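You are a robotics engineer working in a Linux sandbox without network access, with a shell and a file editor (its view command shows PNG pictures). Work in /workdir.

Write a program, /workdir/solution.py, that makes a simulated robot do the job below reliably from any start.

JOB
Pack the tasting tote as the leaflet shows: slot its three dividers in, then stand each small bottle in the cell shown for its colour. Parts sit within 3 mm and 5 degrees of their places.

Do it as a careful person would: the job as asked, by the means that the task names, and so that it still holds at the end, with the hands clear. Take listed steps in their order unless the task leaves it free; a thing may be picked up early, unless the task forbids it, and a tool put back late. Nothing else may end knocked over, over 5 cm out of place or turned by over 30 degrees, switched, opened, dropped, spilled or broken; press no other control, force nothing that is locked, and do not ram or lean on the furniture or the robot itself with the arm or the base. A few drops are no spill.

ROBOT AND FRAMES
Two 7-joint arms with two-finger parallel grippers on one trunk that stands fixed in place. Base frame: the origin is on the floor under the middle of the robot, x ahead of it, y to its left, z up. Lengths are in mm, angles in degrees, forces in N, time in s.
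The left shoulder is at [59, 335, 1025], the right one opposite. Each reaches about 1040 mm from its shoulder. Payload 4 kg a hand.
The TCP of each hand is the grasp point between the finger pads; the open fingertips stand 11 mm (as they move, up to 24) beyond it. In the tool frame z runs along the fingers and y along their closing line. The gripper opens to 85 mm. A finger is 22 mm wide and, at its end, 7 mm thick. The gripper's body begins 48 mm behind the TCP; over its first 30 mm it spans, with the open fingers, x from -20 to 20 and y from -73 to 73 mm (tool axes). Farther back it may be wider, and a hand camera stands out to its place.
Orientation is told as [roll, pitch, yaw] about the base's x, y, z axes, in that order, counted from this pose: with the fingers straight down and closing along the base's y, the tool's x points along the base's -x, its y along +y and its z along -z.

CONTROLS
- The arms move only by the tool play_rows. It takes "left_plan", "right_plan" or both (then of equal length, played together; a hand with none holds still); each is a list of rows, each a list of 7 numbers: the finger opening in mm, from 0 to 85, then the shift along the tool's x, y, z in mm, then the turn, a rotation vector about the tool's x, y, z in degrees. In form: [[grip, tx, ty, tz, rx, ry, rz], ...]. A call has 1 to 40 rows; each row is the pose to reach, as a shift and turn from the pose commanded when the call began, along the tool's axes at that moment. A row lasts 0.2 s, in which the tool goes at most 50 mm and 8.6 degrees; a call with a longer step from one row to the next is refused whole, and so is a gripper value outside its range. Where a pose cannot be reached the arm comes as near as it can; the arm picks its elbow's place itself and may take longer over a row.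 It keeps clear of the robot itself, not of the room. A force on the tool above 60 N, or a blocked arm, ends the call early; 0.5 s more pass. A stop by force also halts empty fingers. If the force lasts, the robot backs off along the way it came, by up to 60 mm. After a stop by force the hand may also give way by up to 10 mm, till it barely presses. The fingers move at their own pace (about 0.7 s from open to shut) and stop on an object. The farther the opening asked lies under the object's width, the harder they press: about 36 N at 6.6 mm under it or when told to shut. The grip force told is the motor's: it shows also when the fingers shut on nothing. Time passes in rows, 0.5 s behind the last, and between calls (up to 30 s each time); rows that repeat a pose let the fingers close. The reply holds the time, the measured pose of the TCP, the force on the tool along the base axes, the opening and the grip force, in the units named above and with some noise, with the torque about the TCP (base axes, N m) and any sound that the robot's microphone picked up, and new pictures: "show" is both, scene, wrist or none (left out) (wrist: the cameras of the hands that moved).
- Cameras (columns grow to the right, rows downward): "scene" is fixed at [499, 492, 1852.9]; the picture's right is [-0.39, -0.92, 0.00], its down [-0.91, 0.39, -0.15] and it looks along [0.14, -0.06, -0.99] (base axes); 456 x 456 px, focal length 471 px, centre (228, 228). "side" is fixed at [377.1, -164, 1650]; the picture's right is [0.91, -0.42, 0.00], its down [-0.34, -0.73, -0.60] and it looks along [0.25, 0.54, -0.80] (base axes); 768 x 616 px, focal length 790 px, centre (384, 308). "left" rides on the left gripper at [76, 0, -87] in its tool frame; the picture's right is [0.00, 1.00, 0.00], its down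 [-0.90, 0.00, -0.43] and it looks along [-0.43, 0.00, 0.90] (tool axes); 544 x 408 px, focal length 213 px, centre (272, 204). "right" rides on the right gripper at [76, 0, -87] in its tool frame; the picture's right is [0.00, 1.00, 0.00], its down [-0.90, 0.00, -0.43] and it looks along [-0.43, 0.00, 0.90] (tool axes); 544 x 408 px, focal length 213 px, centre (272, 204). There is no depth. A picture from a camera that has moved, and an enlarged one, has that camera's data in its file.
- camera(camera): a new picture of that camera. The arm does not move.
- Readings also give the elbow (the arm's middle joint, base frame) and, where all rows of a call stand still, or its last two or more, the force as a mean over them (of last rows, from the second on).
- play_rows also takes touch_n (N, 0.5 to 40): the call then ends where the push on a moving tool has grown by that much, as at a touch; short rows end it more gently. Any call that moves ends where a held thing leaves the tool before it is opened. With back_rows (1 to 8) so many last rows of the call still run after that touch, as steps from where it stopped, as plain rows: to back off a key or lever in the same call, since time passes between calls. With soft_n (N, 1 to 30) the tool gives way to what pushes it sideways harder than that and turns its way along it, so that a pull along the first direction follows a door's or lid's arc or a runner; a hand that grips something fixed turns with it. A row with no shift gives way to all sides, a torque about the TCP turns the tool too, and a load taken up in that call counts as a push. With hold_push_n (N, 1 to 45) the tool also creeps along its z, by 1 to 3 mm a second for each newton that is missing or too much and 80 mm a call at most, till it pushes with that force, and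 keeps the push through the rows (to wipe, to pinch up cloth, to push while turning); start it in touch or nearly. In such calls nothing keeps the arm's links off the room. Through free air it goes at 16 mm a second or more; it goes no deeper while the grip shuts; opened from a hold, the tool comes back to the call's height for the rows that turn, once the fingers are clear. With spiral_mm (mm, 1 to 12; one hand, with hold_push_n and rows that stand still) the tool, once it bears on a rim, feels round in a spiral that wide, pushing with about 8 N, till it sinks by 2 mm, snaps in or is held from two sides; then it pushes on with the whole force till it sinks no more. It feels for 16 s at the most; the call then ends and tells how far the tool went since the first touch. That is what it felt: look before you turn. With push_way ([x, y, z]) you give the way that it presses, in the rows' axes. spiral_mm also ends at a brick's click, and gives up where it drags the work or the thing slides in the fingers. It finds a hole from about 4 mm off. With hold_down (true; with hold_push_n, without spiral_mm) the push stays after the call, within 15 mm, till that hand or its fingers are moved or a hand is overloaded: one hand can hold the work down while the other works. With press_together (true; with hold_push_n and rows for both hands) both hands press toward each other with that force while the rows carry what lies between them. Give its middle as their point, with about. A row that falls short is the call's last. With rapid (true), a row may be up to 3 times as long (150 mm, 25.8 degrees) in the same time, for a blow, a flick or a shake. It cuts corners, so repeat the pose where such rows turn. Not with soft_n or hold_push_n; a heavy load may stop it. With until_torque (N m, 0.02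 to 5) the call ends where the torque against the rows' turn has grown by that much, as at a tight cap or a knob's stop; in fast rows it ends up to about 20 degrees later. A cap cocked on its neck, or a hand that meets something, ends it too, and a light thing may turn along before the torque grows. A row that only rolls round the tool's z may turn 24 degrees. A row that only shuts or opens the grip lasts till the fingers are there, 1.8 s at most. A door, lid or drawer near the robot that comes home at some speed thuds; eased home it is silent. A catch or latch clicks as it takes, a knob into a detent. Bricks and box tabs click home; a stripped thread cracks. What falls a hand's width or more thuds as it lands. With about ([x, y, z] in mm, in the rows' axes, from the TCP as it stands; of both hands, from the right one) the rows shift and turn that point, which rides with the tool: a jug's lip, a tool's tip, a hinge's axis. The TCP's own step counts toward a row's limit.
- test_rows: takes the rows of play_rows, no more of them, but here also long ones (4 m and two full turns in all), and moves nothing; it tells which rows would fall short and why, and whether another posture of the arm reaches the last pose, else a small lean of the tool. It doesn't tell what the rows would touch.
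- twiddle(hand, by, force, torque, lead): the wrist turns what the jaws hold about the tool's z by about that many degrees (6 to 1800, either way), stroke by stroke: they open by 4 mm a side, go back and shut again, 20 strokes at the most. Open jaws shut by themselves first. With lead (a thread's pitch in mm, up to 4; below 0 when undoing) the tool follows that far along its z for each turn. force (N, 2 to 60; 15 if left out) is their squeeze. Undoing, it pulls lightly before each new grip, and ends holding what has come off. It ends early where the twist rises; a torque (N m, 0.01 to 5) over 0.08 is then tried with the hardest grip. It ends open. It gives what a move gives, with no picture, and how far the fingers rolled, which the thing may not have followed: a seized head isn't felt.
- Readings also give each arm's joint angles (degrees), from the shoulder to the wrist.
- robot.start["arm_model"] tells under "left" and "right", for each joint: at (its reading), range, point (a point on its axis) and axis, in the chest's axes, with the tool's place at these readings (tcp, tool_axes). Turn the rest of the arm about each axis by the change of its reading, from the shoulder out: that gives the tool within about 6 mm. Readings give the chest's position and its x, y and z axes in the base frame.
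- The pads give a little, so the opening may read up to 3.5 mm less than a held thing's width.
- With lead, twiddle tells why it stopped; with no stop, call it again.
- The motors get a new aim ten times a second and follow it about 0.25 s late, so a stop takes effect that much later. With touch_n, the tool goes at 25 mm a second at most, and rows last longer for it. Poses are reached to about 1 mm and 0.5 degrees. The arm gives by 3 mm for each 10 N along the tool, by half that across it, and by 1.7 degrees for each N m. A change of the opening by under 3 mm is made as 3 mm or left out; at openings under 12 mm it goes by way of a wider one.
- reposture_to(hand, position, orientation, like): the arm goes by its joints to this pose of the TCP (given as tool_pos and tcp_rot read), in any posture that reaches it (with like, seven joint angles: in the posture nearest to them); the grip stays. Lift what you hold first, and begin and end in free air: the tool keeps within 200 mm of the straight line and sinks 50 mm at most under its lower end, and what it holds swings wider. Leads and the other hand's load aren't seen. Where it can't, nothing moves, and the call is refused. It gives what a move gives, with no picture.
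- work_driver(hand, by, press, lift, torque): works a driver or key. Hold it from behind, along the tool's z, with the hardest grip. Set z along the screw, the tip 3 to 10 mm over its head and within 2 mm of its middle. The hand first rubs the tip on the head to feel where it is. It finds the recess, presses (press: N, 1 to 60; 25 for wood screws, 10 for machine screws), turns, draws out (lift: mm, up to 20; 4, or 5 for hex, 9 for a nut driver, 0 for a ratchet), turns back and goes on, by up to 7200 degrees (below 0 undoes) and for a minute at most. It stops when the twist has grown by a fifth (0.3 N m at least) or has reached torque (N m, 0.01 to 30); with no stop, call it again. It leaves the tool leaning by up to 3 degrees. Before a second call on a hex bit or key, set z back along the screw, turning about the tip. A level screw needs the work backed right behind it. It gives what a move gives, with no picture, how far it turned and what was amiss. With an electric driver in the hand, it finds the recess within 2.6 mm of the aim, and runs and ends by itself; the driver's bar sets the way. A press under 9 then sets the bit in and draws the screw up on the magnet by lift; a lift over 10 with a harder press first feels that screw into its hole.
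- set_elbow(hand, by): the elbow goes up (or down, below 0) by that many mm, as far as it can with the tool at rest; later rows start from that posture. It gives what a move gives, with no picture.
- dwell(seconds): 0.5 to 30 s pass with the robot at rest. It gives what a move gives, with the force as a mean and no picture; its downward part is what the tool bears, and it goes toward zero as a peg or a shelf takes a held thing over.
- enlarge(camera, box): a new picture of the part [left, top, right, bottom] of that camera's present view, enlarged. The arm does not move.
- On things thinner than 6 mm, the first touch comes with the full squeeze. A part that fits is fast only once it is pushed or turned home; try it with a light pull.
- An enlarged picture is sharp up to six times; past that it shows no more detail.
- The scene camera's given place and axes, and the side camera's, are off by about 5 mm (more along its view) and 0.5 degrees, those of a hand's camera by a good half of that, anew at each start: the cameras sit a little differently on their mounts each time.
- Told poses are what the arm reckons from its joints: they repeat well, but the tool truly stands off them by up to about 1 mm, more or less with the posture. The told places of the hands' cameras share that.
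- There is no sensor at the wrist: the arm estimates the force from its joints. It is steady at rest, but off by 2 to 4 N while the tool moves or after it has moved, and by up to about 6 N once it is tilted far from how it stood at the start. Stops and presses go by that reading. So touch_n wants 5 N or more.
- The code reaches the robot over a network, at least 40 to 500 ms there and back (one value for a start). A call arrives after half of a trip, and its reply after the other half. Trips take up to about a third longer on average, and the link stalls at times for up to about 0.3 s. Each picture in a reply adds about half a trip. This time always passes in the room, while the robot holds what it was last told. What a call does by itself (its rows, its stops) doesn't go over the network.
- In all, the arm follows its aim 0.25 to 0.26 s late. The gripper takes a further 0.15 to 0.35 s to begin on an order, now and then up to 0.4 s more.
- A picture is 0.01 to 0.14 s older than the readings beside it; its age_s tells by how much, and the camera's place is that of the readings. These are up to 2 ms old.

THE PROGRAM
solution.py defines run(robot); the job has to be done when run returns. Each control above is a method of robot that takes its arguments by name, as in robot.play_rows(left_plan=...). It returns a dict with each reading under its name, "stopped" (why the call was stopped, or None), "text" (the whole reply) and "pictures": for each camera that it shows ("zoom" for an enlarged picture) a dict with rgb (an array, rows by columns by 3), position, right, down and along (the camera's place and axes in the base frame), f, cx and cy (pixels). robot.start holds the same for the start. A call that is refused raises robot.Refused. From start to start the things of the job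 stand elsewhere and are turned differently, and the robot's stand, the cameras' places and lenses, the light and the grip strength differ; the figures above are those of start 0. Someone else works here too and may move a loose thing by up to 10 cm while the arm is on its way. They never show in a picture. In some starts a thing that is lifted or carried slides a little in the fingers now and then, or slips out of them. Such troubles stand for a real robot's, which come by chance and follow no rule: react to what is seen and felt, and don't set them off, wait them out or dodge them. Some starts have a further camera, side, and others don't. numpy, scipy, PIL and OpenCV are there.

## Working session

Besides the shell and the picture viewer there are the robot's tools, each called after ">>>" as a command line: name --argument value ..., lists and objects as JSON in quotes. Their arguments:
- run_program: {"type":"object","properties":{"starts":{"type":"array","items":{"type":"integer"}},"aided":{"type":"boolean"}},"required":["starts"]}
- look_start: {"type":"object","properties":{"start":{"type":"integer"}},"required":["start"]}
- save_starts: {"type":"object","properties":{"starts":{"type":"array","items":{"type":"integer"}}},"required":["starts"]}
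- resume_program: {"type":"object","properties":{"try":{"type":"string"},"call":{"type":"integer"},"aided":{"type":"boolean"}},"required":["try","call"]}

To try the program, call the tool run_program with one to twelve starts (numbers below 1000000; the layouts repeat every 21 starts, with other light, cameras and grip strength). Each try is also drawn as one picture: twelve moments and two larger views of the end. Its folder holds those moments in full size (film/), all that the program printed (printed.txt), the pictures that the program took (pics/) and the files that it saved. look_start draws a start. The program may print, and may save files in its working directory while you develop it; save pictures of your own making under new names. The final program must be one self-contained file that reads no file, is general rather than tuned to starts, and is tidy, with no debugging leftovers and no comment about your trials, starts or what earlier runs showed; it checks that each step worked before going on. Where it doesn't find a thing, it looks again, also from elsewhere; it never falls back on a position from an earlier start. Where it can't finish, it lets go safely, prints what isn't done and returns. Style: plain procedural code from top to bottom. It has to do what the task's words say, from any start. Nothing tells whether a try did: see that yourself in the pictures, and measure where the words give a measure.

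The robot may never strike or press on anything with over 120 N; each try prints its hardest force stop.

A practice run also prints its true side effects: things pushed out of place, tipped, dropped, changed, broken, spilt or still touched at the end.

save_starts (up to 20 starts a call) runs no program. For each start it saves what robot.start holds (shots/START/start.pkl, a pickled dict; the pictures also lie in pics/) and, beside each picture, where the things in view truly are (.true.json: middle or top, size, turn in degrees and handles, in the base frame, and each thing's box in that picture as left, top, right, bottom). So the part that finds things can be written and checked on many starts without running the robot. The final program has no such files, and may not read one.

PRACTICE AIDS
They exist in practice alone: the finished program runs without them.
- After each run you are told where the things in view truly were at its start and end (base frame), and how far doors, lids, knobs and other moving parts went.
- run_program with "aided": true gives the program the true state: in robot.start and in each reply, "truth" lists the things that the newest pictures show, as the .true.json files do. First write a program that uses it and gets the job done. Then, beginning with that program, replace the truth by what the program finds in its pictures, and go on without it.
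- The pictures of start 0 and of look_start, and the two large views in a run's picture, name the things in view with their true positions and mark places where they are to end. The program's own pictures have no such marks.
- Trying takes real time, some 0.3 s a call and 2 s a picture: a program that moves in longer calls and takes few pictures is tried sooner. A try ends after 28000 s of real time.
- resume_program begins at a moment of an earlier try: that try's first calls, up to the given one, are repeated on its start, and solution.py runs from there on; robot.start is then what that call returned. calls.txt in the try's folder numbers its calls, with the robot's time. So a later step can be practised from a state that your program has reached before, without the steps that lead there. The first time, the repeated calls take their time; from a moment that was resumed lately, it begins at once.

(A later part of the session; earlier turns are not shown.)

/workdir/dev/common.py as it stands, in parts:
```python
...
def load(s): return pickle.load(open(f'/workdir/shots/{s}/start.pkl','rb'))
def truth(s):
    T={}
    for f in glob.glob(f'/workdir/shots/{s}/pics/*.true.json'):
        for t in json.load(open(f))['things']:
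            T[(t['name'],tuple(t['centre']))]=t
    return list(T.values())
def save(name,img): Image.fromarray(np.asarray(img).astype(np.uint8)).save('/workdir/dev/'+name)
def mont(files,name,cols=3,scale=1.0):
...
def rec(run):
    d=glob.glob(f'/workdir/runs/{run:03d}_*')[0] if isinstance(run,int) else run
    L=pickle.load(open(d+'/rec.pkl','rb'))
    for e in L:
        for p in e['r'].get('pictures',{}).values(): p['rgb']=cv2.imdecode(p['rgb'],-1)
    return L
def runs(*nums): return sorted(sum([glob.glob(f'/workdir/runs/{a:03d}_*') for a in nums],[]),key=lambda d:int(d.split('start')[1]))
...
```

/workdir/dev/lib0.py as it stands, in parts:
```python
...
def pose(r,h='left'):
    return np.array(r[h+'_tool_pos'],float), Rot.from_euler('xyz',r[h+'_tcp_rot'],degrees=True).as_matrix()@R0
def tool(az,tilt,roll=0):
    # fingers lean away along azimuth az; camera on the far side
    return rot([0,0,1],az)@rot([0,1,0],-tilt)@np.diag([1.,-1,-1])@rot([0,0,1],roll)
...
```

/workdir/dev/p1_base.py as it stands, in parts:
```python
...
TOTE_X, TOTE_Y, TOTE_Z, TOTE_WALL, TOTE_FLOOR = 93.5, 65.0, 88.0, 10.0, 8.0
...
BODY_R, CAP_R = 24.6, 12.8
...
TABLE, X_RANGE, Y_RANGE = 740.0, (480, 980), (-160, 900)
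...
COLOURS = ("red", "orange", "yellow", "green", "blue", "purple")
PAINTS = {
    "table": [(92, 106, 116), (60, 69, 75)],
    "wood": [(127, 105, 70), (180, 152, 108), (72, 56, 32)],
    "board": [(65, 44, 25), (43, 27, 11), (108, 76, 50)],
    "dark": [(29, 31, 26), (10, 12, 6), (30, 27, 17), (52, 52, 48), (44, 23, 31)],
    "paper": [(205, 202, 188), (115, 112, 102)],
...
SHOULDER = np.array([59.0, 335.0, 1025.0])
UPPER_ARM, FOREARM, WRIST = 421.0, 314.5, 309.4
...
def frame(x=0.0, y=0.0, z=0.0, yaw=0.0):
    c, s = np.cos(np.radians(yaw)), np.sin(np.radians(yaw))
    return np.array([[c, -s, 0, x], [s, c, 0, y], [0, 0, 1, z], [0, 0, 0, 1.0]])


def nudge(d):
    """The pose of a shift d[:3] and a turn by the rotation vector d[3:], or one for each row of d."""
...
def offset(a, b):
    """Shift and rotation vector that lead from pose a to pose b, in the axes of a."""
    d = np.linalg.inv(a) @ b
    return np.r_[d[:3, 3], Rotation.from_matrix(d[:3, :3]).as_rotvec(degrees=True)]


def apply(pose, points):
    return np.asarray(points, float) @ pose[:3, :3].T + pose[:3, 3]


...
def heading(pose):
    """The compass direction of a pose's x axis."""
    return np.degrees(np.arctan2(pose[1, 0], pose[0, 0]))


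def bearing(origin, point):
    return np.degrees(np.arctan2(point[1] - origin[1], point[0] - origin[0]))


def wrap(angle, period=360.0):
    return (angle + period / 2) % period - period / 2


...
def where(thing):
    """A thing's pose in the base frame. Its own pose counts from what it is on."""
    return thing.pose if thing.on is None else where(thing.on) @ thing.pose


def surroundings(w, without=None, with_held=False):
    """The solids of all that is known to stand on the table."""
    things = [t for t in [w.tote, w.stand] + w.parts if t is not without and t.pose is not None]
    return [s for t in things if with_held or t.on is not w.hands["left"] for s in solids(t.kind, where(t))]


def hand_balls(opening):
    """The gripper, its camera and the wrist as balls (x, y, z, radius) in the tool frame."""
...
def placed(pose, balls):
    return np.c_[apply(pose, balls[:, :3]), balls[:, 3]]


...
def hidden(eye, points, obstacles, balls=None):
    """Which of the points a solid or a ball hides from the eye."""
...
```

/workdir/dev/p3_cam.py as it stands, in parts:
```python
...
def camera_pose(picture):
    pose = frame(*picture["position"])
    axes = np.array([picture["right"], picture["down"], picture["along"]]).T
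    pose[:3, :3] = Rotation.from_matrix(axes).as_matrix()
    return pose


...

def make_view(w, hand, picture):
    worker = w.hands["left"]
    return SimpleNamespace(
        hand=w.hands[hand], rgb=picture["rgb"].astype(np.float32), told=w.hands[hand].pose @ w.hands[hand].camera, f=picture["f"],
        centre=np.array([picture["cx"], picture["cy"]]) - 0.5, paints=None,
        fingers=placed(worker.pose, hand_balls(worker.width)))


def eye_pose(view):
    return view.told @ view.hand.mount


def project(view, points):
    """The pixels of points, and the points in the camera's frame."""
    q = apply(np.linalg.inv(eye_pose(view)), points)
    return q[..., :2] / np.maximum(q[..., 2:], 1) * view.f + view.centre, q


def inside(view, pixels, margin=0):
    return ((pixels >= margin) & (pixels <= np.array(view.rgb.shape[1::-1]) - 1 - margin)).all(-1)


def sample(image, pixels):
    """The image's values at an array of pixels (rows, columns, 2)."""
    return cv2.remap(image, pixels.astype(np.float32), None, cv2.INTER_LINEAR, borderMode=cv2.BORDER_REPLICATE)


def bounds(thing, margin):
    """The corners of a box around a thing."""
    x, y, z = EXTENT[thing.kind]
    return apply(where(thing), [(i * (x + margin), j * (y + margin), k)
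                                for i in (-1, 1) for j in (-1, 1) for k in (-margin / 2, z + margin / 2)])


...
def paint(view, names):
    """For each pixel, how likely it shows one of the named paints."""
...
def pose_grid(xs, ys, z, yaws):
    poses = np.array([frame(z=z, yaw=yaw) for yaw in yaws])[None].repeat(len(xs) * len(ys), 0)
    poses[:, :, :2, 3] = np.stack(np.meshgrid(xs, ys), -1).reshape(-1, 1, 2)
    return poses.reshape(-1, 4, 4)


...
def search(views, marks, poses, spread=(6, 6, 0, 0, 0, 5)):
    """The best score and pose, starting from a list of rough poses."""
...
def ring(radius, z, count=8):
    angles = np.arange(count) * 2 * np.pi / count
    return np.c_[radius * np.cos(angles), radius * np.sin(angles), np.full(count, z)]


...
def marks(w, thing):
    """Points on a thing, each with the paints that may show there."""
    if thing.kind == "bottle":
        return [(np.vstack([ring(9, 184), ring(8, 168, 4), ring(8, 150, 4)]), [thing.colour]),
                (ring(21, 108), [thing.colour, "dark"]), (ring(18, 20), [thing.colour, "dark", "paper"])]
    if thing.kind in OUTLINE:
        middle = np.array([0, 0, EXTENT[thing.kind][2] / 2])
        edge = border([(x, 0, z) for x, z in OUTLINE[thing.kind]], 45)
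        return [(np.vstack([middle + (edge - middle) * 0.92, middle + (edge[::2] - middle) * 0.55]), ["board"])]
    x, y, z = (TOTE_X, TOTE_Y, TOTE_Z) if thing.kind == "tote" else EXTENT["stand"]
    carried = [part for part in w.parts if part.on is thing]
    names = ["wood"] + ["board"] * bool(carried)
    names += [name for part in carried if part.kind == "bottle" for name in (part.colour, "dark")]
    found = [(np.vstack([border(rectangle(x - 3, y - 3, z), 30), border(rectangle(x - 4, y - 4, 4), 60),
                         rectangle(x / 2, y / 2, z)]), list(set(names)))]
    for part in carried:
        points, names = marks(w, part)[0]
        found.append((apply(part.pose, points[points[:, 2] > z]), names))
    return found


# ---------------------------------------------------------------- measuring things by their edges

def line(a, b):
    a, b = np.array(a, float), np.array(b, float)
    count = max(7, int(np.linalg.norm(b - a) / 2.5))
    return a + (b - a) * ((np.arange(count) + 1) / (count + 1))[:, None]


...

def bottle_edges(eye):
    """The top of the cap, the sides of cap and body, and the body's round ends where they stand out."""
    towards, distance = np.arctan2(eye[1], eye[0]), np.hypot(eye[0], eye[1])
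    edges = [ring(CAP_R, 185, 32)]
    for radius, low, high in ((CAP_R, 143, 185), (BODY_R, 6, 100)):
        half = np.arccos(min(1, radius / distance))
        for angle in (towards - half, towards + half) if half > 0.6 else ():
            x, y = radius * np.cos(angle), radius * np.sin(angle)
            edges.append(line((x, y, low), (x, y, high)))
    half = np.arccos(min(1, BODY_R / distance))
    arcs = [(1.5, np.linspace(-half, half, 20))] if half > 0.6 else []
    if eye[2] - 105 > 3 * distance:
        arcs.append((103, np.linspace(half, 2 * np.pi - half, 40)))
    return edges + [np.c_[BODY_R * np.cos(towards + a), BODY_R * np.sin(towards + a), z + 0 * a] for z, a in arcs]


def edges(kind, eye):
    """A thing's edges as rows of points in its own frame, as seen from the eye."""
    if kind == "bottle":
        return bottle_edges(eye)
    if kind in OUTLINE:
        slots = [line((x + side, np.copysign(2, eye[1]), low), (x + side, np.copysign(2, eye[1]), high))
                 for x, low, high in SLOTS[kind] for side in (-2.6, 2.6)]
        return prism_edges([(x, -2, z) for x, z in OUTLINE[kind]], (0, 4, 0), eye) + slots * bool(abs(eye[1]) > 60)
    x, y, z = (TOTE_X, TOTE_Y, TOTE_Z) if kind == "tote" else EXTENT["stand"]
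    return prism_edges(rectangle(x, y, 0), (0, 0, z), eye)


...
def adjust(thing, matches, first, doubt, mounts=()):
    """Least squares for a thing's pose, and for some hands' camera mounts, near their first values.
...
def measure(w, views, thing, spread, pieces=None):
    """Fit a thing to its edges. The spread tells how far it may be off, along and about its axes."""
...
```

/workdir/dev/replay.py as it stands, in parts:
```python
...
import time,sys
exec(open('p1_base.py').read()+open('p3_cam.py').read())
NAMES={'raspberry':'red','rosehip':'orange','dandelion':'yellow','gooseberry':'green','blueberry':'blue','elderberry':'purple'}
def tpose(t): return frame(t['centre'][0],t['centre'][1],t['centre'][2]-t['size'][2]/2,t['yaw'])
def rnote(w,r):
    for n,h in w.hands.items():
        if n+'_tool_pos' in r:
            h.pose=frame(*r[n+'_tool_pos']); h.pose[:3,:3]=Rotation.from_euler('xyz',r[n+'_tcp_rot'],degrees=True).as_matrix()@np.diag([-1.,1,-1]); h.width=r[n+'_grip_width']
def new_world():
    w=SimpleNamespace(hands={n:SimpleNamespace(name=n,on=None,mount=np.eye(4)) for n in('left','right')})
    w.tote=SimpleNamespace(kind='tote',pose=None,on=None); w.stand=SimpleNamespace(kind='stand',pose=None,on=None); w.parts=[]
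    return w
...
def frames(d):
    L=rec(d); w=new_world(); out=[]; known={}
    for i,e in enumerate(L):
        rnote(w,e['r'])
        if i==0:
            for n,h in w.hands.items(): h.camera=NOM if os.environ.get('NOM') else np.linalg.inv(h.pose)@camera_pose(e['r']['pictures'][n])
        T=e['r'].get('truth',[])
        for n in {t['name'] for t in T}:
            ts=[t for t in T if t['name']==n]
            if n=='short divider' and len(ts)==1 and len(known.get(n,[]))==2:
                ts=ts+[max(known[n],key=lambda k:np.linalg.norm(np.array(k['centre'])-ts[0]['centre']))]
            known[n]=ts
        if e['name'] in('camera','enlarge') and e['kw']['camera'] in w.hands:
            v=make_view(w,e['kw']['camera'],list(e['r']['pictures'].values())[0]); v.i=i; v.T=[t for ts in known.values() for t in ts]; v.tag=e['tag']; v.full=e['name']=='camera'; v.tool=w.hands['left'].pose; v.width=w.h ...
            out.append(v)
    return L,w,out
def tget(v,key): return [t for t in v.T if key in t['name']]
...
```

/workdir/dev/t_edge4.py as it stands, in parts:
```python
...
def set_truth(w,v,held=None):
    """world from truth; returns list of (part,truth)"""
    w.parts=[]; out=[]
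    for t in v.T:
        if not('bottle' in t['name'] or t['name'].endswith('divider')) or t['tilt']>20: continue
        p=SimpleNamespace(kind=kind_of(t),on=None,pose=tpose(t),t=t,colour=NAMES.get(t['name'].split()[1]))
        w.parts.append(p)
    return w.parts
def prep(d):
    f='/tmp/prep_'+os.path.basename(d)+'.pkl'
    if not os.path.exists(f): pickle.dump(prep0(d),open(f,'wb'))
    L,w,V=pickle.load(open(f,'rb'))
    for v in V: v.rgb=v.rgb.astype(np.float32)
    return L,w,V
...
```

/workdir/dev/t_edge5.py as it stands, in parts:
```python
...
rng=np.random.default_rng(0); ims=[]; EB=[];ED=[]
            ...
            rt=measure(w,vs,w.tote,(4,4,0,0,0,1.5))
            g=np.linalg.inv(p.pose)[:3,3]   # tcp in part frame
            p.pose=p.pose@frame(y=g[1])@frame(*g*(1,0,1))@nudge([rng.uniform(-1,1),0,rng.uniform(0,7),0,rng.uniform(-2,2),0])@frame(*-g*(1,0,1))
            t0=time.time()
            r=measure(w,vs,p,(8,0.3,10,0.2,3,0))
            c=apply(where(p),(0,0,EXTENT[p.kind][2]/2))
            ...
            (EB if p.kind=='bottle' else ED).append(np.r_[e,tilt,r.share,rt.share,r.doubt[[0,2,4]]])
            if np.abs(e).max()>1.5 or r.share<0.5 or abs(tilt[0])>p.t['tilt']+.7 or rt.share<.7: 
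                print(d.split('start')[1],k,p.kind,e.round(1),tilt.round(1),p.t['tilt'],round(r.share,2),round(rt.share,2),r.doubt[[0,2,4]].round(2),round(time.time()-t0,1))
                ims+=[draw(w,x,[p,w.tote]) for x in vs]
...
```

View /workdir/dev/m.png

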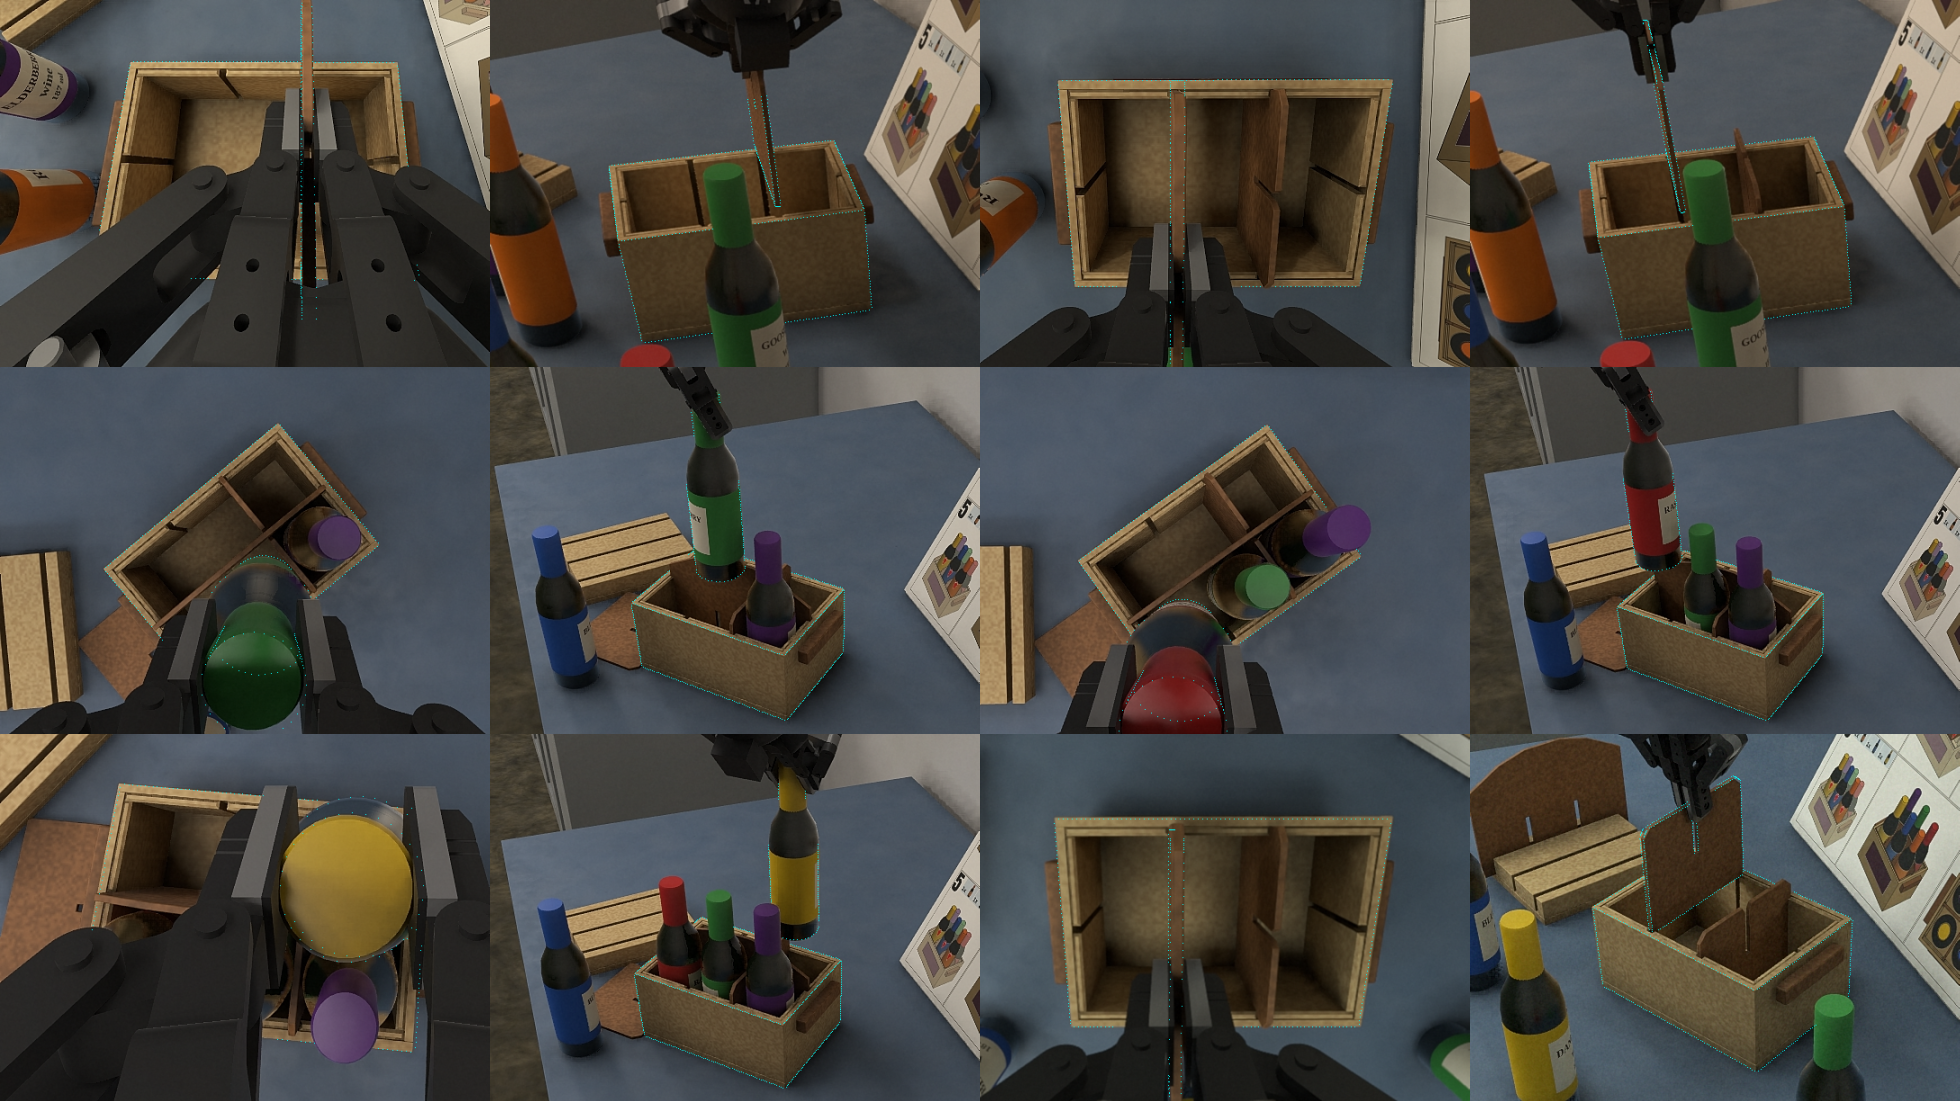

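```bash
cd /workdir/dev; cat > t_prof.py <<'E'
from t_edge4 import *
zs=np.arange(-6,196,.5); acc=[]; sil=[]
rs=np.arange(-32,32.01,.25)
for d in runs(8,9,10):
    L,w,V=prep(d); w.stand.pose=None; H=w.hands['left']
    for k,v in enumerate(V[11:],11):
        if v.hand.name!='right' or v.f<700: continue
        parts=set_truth(w,v)
        for p in parts:
            if p.kind!='bottle' or p.t['foot_top_z'][0]!=740 or p.t['tilt']: continue
            p.pose=frame(*p.pose[:2,3],TABLE); eye=eye_pose(v)[:3,3]
            if np.linalg.norm(p.pose[:2,3]-w.tote.pose[:2,3])>260: continue
            p.pose=frame(*p.pose[:2,3],TABLE,bearing(p.pose[:3,3],eye))
            pts=apply(p.pose,np.c_[np.interp(zs,[100,140],[24.6,12.8]),0*zs,zs])
            u,_=project(v,pts)
            if not inside(v,project(v,bounds(p,0))[0]).all() or hidden(eye,pts,surroundings(w,p),v.fingers)[20:].any(): continue
            if p.colour not in('red','green','purple','blue','orange','yellow'): continue
            c=sample(v.rgb,u[None])[0]; acc.append(np.linalg.norm(gaussian_filter1d(c,1,axis=0,order=1),axis=1)/c.mean())
a=np.median(acc,0); print(len(acc))
print([(zs[i],round(float(a[i]),3)) for i in range(1,len(zs)-1) if a[i]>a[i-1] and a[i]>=a[i+1] and a[i]>0.025])
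v=V[[k for k,v in enumerate(V) if v.hand.name=='right' and 20<v.width<30][0]]
save('m.png',cv2.resize(v.rgb,None,fx=2.2,fy=2.2,interpolation=cv2.INTER_CUBIC).clip(0,255))
E
python t_prof.py
```

```text
58
[(np.float64(-3.5), 0.071), (np.float64(2.5), 0.177), (np.float64(22.0), 0.177), (np.float64(97.5), 0.221), (np.float64(139.5), 0.223), (np.float64(140.5), 0.173), (np.float64(185.5), 0.352)]
```

View /workdir/dev/m.png

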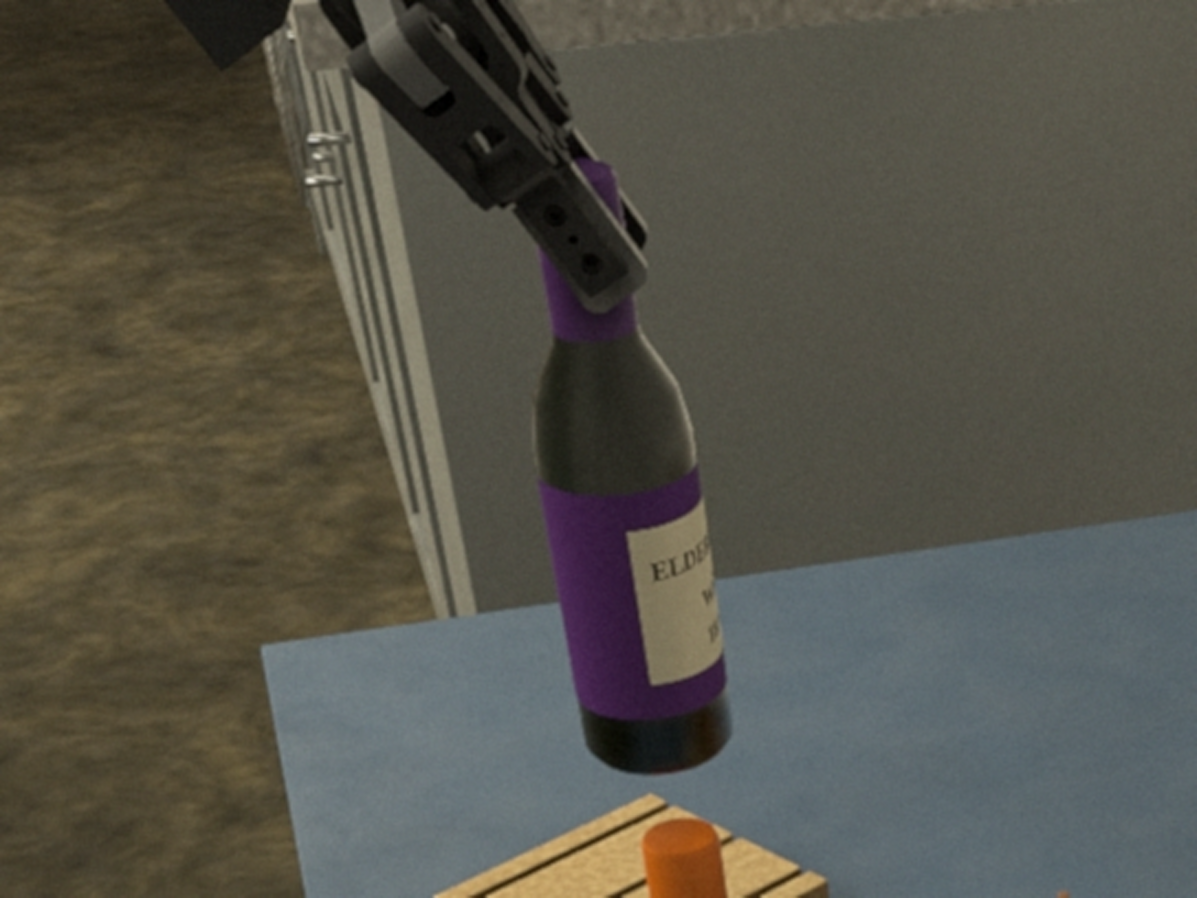

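```bash
cd /workdir/dev; python - <<'E'
s=open('p3_cam.py').read()
a=s.index('def bottle_edges'); b=s.index('def edges(')
s=s[:a]+'''def bottle_edges(eye):
    """The top of the cap, the sides of cap and body, and the bands around them."""
    towards, distance = np.arctan2(eye[1], eye[0]), np.hypot(eye[0], eye[1])

    def arc(radius, z, first, last):
        angles = towards + np.linspace(first, last, int(radius * (last - first) / 2.5) + 3)
        return np.c_[radius * np.cos(angles), radius * np.sin(angles), np.full(len(angles), z)]

    edges = [arc(CAP_R, 185, -3.1, 3.1)]
    for radius, top, bands in ((CAP_R, 185, [140]), (BODY_R, 100, [2.5, 22, 97.5])):
        half = np.arccos(min(1, radius / distance))
        if half > 0.6:
            edges += [arc(radius, z, -0.85 * half, 0.85 * half) for z in bands]
            edges += [line(end, (*end[:2], top)) for end in arc(radius, bands[0], -half, half)[[0, -1]]]
    if eye[2] - 103 > 3 * distance:
        edges.append(arc(BODY_R, 103, half, 2 * np.pi - half))
    return edges


'''+s[b:]
open('p3_cam.py','w').write(s)
s=open('t_edge5.py').read()
s=s.replace("""            p.pose=p.pose@frame(y=g[1])@frame(*g*(1,0,1))@nudge([rng.uniform(-1,1),0,rng.uniform(0,7),0,rng.uniform(-2,2),0])@frame(*-g*(1,0,1))
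            t0=time.time()
            r=measure(w,vs,p,(8,0.3,10,0.2,3,0))""","""            G=SimpleNamespace(kind=p.kind,on=H,pose=p.pose@frame(*g)@nudge([rng.uniform(-1,1),0,rng.uniform(0,7),0,rng.uniform(-2,2),0]))
            p.on=G; p.pose=frame(*-g*(1,0,1))
            edge_on=abs(wrap(heading(v.tool)-bearing(eye_pose(vs[1])[:3,3],v.tool[:3,3]),180))
            if p.kind!='bottle' and edge_on<40: continue
            t0=time.time()
            r=measure(w,vs,G,(3,0.3,10,0.2,3,0),[p])""")
s=s.replace("np.abs(e).max()>1.5 or r.share<0.5 or abs(tilt[0])>p.t['tilt']+.7 or rt.share<.7","np.abs(e*(1,1,.6)).max()>1.5 or r.share<0.5 or abs(tilt[0])>p.t['tilt']+1.2")
open('t_edge5.py','w').write(s)
E
python t_edge5.py
```

```text
3 21 short [-2.  -0.1  1.4] [-0.7  0.1] 1 0.76 0.68 [0.6  0.36 0.43] 0.1
6 21 short [-1.5  0.4 -0.4] [-0.3 -0.3] 0 0.79 0.73 [0.35 0.28 0.32] 0.1
7 31 long [ 1.9  1.2 -2.5] [-0.  -0.3] 0 0.76 0.74 [0.73 0.35 0.38] 0.1
7 67 bottle [ 1.5 -0.  -0.2] [-0.1  0.2] 0 0.93 0.76 [0.61 0.43 0.33] 0.1
9 21 short [1.9 0.7 0.3] [ 0.  -0.2] 0 0.7 0.69 [0.37 0.32 0.36] 0.1
9 45 bottle [ 2.2  0.7 -0.6] [-0.2 -0.2] 0 0.85 0.68 [0.52 0.39 0.27] 0.1
9 51 bottle [ 0.5  1.7 -0.7] [-0.9 -0.2] 1 0.85 0.77 [0.49 0.36 0.27] 0.1
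10 67 bottle [ 2.1  0.6 -0.9] [-0.1  0.3] 0 0.85 0.88 [0.72 0.44 0.54] 0.1
10 74 bottle [ 1.7  1.4 -0.5] [-0.3  0. ] 0 0.87 0.92 [0.57 0.38 0.41] 0.1
11 58 bottle [ 1.8 -1.1  0.7] [0.2 0.2] 0 0.92 0.86 [0.47 0.37 0.27] 0.1
14 45 bottle [-0.1  1.6 -0.5] [-0.2 -0.2] 0 0.84 0.78 [0.46 0.4  0.25] 0.1
16 51 bottle [ 1.7  1.4 -0.8] [-0.  0.] 0 0.87 0.83 [0.7  0.48 0.38] 0.1
124 [ 0.34  0.39 -0.44 -0.05 -0.09  0.88  0.91  0.48  0.4   0.27] [0.59 0.63 0.52 0.36 0.15 0.03 0.08 0.07 0.04 0.05]
37 [-0.04  0.45 -0.43 -0.2  -0.26  0.77  0.89  0.42  0.32  0.35] [0.85 0.46 0.76 0.31 0.09 0.06 0.11 0.09 0.04 0.05]
```

```bash
cd /workdir/dev; python - <<'E'
s=open('p3_cam.py').read()
a=s.index('def make_view'); b=s.index('def eye_pose')
s=s[:a]+'''def make_view(hand, worker, picture):
    """The camera's axes are taken from the picture, and its place from the tool's reading."""
    told = camera_pose(picture)
    told[:3, 3] = (hand.pose @ hand.camera)[:3, 3]
    return SimpleNamespace(hand=hand, told=told, rgb=picture["rgb"].astype(np.float32), paints=None,
                           f=picture["f"], centre=np.array([picture["cx"], picture["cy"]]) - 0.5,
                           fingers=placed(worker.pose, hand_balls(worker.width)))


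'''+s[b:]
open('p3_cam.py','w').write(s)
s=open('replay.py').read()
s=s.replace("make_view(w,e['kw']['camera'],","make_view(w.hands[e['kw']['camera']],w.hands['left'],")
open('replay.py','w').write(s)
s=open('t_edge5.py').read()
s=s.replace("            g=np.linalg.inv(p.pose)","            sh=[adjust(w.tote,[m],w.tote.pose,(0,0,0,0,0,0))[0] for m in rt.matches]\n            g=np.linalg.inv(p.pose)").replace("round(time.time()-t0,1))","np.round(sh,2))").replace("r.share<0.5","min(sh)<0.6")
open('t_edge5.py','w').write(s)
E
rm /tmp/prep_*; python t_edge5.py
```

```text
2 50 bottle [-0.1 -0.9 -0.4] [ 0.  -0.2] 0 0.87 0.89 [0.83 0.57 0.46] [0.54 0.99]
4 33 bottle [-0.1  1.6 -0.8] [0.2 0.2] 0 0.84 0.85 [0.48 0.4  0.29] [0.96 0.81]
4 45 bottle [-0.3  1.6 -0.3] [-0.7 -0.2] 1 0.86 0.85 [0.39 0.4  0.22] [0.9  0.83]
4 51 bottle [-0.1  1.7 -0.8] [-0.4 -0.2] 0 0.92 0.86 [0.51 0.39 0.28] [1.  0.8]
7 15 short [ 1.5  0.6 -0.4] [0.2 0.2] 0 0.68 1.0 [0.51 0.37 0.48] [1. 1.]
10 67 bottle [ 2.1  1.  -1.2] [-0.2  0.3] 0 0.85 0.97 [0.7  0.44 0.54] [0.98 0.96]
11 58 bottle [ 1.8 -0.6  0.4] [ 0.1 -0.2] 0 0.92 0.97 [0.5  0.37 0.28] [1.   0.96]
124 [ 0.24  0.19 -0.39 -0.06 -0.09  0.88  0.95  0.48  0.4   0.27] [0.52 0.64 0.53 0.31 0.16 0.03 0.05 0.07 0.04 0.05]
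37 [ 0.    0.28 -0.33 -0.22 -0.25  0.77  0.95  0.43  0.32  0.35] [0.55 0.47 0.69 0.29 0.11 0.06 0.05 0.09 0.04 0.06]
```

```bash
cd /workdir/dev; python - <<'E'
s=open('p3_cam.py').read()
s=s.replace("""        found.append((apply(part.pose, points[points[:, 2] > z]), names))
    return found""","""        found.append((apply(part.pose, points[points[:, 2] > z]), names))
        if thing.kind == "stand" and part.kind == "long":
            ears = [(x, 0, height) for x in (-82, -74, 74, 82) for height in (10, 35, 60, 85)]
            found.append((apply(frame(yaw=180) @ part.pose, ears), [name for name in PAINTS if name != "board"]))
    return found""")
open('p3_cam.py','w').write(s)
E
cat > t_s2.py <<'E'
from t_edge4 import *
import itertools
def read_leaflet(view):
    dark=(paint(view,['dark'])>0.5).astype(np.uint8)
    contours,tree=cv2.findContours(dark,cv2.RETR_CCOMP,cv2.CHAIN_APPROX_NONE)
    discs={c:[] for c in COLOURS}
    for contour,links in zip(contours,tree[0] if contours else []):
        (u,v),r=cv2.minEnclosingCircle(contour)
        if links[3]>=0 and r>3 and cv2.contourArea(contour)>0.5*np.pi*r*r:
            spot=(u,v)+ring(r/3,0)[None,:,:2]
            sc=[sample(paint(view,[c]),spot).mean() for c in COLOURS]
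            if max(sc)>0.4: discs[COLOURS[np.argmax(sc)]].append((u,v,r,max(sc)))
    return discs
ims=[]
for d in runs(8,9,10):
    L,w,V=prep(d)
    vs=V[:2]
    xs,ys=np.arange(*X_RANGE,12),np.arange(*Y_RANGE,12)
    s,P=search(vs,marks(w,w.stand),pose_grid(xs,ys,TABLE,range(0,360,15))); w.stand.pose=P
    e=offset(tpose(tget(V[2],'long')[0]),where(w.parts[2])@frame(y=2)); out=f'{d.split("start")[1]:3s} stand {s:.2f} {e[0]:4.0f}{e[1]:4.0f}{e[5]:4.0f} |'
    T=tpose(tget(V[6],'tote')[0]); ev=[]
    for side in (-1,1):
        vals=[]
        for v in V[:2]+V[4:7]+[V[8]]:
            pts=apply(T,[(x,side*(TOTE_Y+1),z) for x in range(-40,41,10) for z in (40,44,48)]); eye=eye_pose(v)[:3,3]
            u,_=project(v,pts); ok=inside(v,u)&~hidden(eye,pts,surroundings(w),v.fingers)
            e_=apply(np.linalg.inv(T),eye); face=(side*e_[1]-TOTE_Y)/np.linalg.norm(e_)
            if face>0.1 and ok.sum()>5: vals.append((round(float(face*v.f/np.linalg.norm(e_)*24)),round(float(sample(paint(v,['wood']),u[None,ok]).mean()),2)))
        ev.append(vals)
    D=read_leaflet(V[3])
    print(out,[len(x) for x in D.values()],round(min([x[3] for y in D.values() for x in y]+[1]),2),ev)
    if [len(x) for x in D.values()]!=[1]*6: ims+=[V[3].rgb.astype(np.uint8),np.dstack([paint(V[3],['dark'])*255]*3).astype(np.uint8)]
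if ims: mont(ims[:8],'m.png',cols=4,scale=.8)
E
python t_s2.py
```

```text
1   stand 0.82   -3  -1   1 | [1, 1, 1, 1, 1, 1] 1.0 [[], [(3, 0.87), (4, 0.86), (24, 0.88)]]
2   stand 0.86    2  -2  -0 | [0, 0, 1, 0, 0, 1] 1.0 [[], [(3, 0.87), (4, 0.82), (4, 0.85), (17, 0.58)]]
3   stand 0.83   -4  -1   2 | [1, 1, 1, 1, 1, 1] 1.0 [[], [(3, 0.91), (3, 0.93), (5, 0.87), (15, 0.9)]]
4   stand 0.81   -3  -1   2 | [0, 0, 0, 1, 1, 1] 1.0 [[(2, 0.17), (1, 0.08), (7, 0.0)], []]
5   stand 0.81   -2  -0   1 | [1, 1, 1, 1, 1, 1] 1.0 [[], [(2, 0.88), (3, 0.83), (5, 0.84), (13, 0.82)]]
6   stand 0.84   -1   0   1 | [1, 1, 1, 1, 1, 1] 1.0 [[(2, 0.03), (1, 0.12), (6, 0.0)], []]
7   stand 0.85   -3  -1  -0 | [1, 1, 1, 1, 1, 1] 1.0 [[(2, 0.02), (7, 0.0)], [(13, 0.81)]]
8   stand 0.83   -2   0   1 | [1, 1, 1, 1, 1, 1] 1.0 [[(3, 0.01), (7, 0.01)], [(5, 0.58), (20, 0.7)]]
9   stand 0.86   -3  -1   1 | [1, 1, 1, 1, 1, 1] 1.0 [[(3, 0.0)], [(2, 0.96), (4, 0.91), (4, 0.88)]]
10  stand 0.88   -0  -2  -0 | [1, 1, 1, 1, 1, 1] 1.0 [[(3, 0.0)], [(3, 0.59), (8, 0.61), (21, 0.63)]]
11  stand 0.86    1  -1   0 | [3, 1, 1, 1, 1, 1] 0.52 [[(1, 0.14), (2, 0.07), (8, 0.0), (6, 0.0)], []]
12  stand 0.86   -0  -2   0 | [1, 1, 1, 1, 1, 1] 1.0 [[], [(2, 0.88), (2, 0.82), (7, 0.76), (5, 0.74)]]
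14  stand 0.84    0  -1   0 | [1, 1, 1, 1, 1, 1] 1.0 [[(2, 0.0), (7, 0.0), (21, 0.0)], [(1, 0.74), (5, 0.74)]]
15  stand 0.82   -2   1   0 | [0, 0, 1, 1, 1, 1] 1.0 [[(3, 0.03), (8, 0.0)], [(3, 0.82), (16, 0.63)]]
16  stand 0.84   -1  -2   0 | [1, 1, 1, 1, 1, 1] 1.0 [[(2, 0.0), (7, 0.0), (21, 0.0)], [(4, 0.89)]]
17  stand 0.77   -1  -1  -0 | [0, 0, 1, 1, 1, 1] 1.0 [[], [(3, 0.97), (1, 0.96), (6, 0.87)]]
18  stand 0.81    1   1  -1 | [1, 1, 1, 1, 1, 1] 1.0 [[(1, 0.77), (6, 0.02)], []]
19  stand 0.81   -2  -2   1 | [1, 1, 1, 1, 1, 1] 1.0 [[], [(2, 0.85), (2, 0.9), (8, 0.8), (4, 0.81)]]
20  stand 0.82   -2  -1   1 | [1, 1, 1, 1, 1, 1] 1.0 [[(3, 0.08), (5, 0.01)], [(10, 0.75)]]
21  stand 0.87   -1  -1   1 | [1, 1, 1, 1, 1, 1] 1.0 [[(2, 0.09), (2, 0.04), (8, 0.0), (5, 0.0)], []]
22  stand 0.75   -2  -1   1 | [1, 1, 1, 1, 1, 1] 1.0 [[(3, 0.03)], [(3, 0.87), (8, 0.86), (21, 0.84)]]
```

View /workdir/dev/m.png

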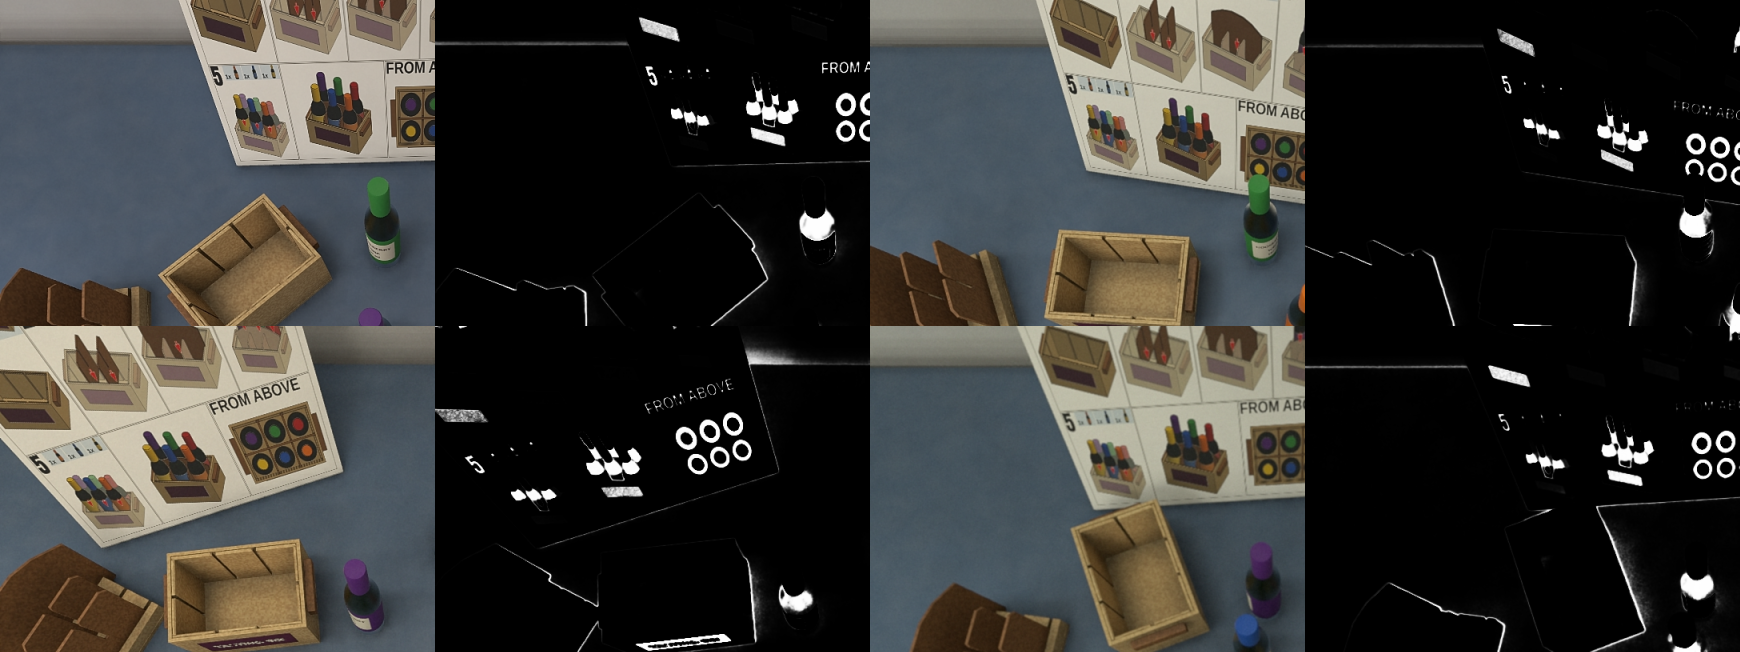

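```bash
cd /workdir/dev; cat > t_j.py <<'E'
from replay import *
R=[]
for d in runs(8,9,10):
    L=pickle.load(open(d+'/rec.pkl','rb')); w=new_world()
    for i,e in enumerate(L):
        r=e['r']
        if 'left_joint angles' in r and i>5:
            rnote(w,r); P=w.hands['left'].pose; dd=P[:3,3]-WRIST*P[:3,2]-SHOULDER; l=min(np.linalg.norm(dd),735)
            el=np.degrees(np.arcsin(dd[2]/l)+np.arccos((UPPER_ARM**2+l*l-FOREARM**2)/(2*UPPER_ARM*l)))
            j=r['left_joint angles']; R.append([int(d.split('start')[1]),i,el,*j,bearing((0,0),dd)])
R=np.array(R)
for lo,hi in ((0,40),(40,60),(60,70),(70,75),(75,80),(80,85),(85,90),(90,100),(100,180)):
    m=(R[:,2]>=lo)&(R[:,2]<hi)&(R[:,0]!=18)
    if m.any(): print(lo,hi,m.sum(),'j2',np.percentile(R[m,4],[0,50,100]).round(),'j1-b',np.percentile(wrap(R[m,3]-R[m,10]),[0,5,95,100]).round(),'j3',np.percentile(R[m,5],[0,5,95,100]).round())
print(R[R[:,0]==18][:12].round().astype(int))
print([ (t['centre'][:2],t['yaw']) for s in range(21) for t in truth(s) if t['name']=='leaflet'])
E
python t_j.py
```

```text
0 40 394 j2 [51. 59. 77.] j1-b [-104.  -86.   30.   55.] j3 [-84. -66.   1.   8.]
40 60 1530 j2 [30. 46. 67.] j1-b [-126.  -86.   47.   71.] j3 [-83. -58.  -9.  32.]
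60 70 578 j2 [21. 31. 46.] j1-b [-131.  -73.   41.   68.] j3 [-76. -61.  -9.  15.]
70 75 168 j2 [16. 23. 39.] j1-b [-107.  -96.   35.   40.] j3 [-80. -73.  -5.  13.]
75 80 103 j2 [10. 20. 35.] j1-b [-119.  -93.    0.   18.] j3 [-86. -78.  -4.  11.]
80 85 59 j2 [ 8. 13. 32.] j1-b [-113. -109.   30.   34.] j3 [-88. -87. -24. -24.]
85 90 14 j2 [ 0.  4. 15.] j1-b [-98. -88.  -6.  39.] j3 [-78. -66.   2.   4.]
90 100 13 j2 [-8.  0. 19.] j1-b [-149. -146.   43.   48.] j3 [-109. -101.   -6.    7.]
[[  18    9   55   34   35   -6   75   36   84 -117  -37]
 [  18   11   98   23  -10   21  133   12   21  -11    0]
 [  18   13   55  107  -55  103   75   19   78   76   37]
 [  18   16   80  128  -14  126  106   11   51    5    5]
 [  18   20   49  146  -45  140   48   28   89   -3   16]
 [  18   22   44  144  -50  144   68   30   66   -8   16]
 [  18   24   44  144  -50  144   68   29   65   -8   16]
 [  18   25   41  144  -53  144   71   32   60   -9   16]
 [  18   26   41  144  -53  144   71   32   60   -9   16]
 [  18   27   43  144  -51  144   68   30   64   -8   16]
 [  18   28   49  146  -45  140   48   28   89   -3   16]
 [  18   29   69  144  -26  131   83   20   74   -4    2]]
[]
```

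```bash
cd /workdir/dev; python - <<'E'
from replay import *
for s in (13,):
    for t in truth(s): print(t['name'],t['centre'],t['yaw'])
import glob
L=[]
for d in runs(8,9,10):
    R=pickle.load(open(d+'/rec.pkl','rb'))
    t=[t for e in R for t in e['r'].get('truth',[]) if t['name']=='leaflet']
    if t: L.append((t[0]['centre'][:2],t[0]['yaw']))
print(L)
print([(s,t['centre'][:2],t['yaw']) for s in range(21) for t in truth(s) if 'tote' in t['name']])
E
python events.py 8 9 10 | grep -i -E "out|left the" | cut -c1-220 | head -20
```

```text
tasting tote [731.0, 449.0, 784.0] -173.0
short divider [590.0, 738.0, 798.0] -18.0
short divider [576.0, 695.0, 798.0] -18.0
long divider [604.0, 781.0, 809.0] -18.0
small elderberry bottle [638.0, 255.0, 832.0] 53.0
small gooseberry bottle [793.0, 171.0, 832.0] -62.0
small raspberry bottle [556.0, 406.0, 832.0] -166.0
small dandelion bottle [618.0, 75.0, 832.0] 74.0
small blueberry bottle [625.0, 166.0, 832.0] 19.0
small rosehip bottle [788.0, 270.0, 832.0] 120.0
divider stand [589.0, 737.0, 754.0] -108.0
[([1044.0, 386.0], -96.0), ([1032.0, 227.0], -88.0), ([1018.0, 445.0], -86.0), ([983.0, 246.0], -99.0), ([972.0, 385.0], -101.0), ([984.0, 307.0], -91.0), ([1020.0, 353.0], -88.0), ([1011.0, 404.0], -101.0), ([989.0, 369.0], -104.0), ([991.0, 324.0], -110.0), ([974.0, 485.0], -70.0), ([974.0, 440.0], -90.0), ([989.0, 425.0], -91.0), ([998.0, 257.0], -86.0), ([1025.0, 405.0], -79.0), ([1006.0, 248.0], -88.0), ([983.0, 284.0], -90.0), ([1003.0, 282.0], -86.0), ([970.0, 425.0], -86.0), ([1041.0, 356.0], -94.0), ([1044.0, 386.0], -96.0)]
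[(0, [737.0, 382.0], -89.0), (1, [777.0, 434.0], 166.0), (2, [713.0, 376.0], 132.0), (3, [750.0, 389.0], 121.0), (4, [697.0, 366.0], -93.0), (5, [711.0, 296.0], 115.0), (6, [708.0, 373.0], -103.0), (7, [646.0, 403.0], -140.0), (8, [716.0, 271.0], -177.0), (9, [715.0, 484.0], 66.0), (10, [668.0, 483.0], 168.0), (11, [706.0, 382.0], -83.0), (12, [742.0, 415.0], 93.0), (13, [731.0, 449.0], -173.0), (14, [673.0, 373.0], -3.0), (15, [738.0, 352.0], -159.0), (16, [755.0, 417.0], -6.0), (17, [736.0, 365.0], 72.0), (18, [605.0, 335.0], -106.0), (19, [706.0, 411.0], 93.0), (20, [691.0, 372.0], -133.0)]
   OUT short divider 4.1..5.7s after grip, call 29, lift 200 at [ 631.6  414.  1041.8] gf 18.6 [([621.0, 609.0, 798.0], 2, 8.0), ([600.0, 468.0, 742.0], 90, 42.0)] False
   OUT long divider 0.0..2.0s after grip, call 69, lift 36 at [693.1 676.  899.2] gf 23.6 [([691.0, 674.0, 809.0], 2, -11.0)] False
   OUT short divider 5.8..8.8s after grip, call 33, lift 200 at [ 680.5  479.1 1042.6] gf 28.5 [([599.0, 676.0, 798.0], 2, 5.0), ([658.0, 487.0, 750.0], 90, -13.0)] False
   OUT small elderberry bottle 1.8..3.2s after grip, call 95, lift 118 at [ 601.1   65.6 1033.5] gf 30.8 [([601.0, 59.0, 832.0], 0, -66.0)] False
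   OUT small blueberry bottle 1.7..3.5s after grip, call 178, lift 155 at [ 605.1  248.2 1070.3] gf 28.0 [([611.0, 249.0, 832.0], 0, -102.0)] False
   OUT small gooseberry bottle 0.0..2.1s after grip, call 111, lift 39 at [590.2 138.2 953.7] gf 27.6 [([590.0, 136.0, 834.0], 5, 148.0)] False
```

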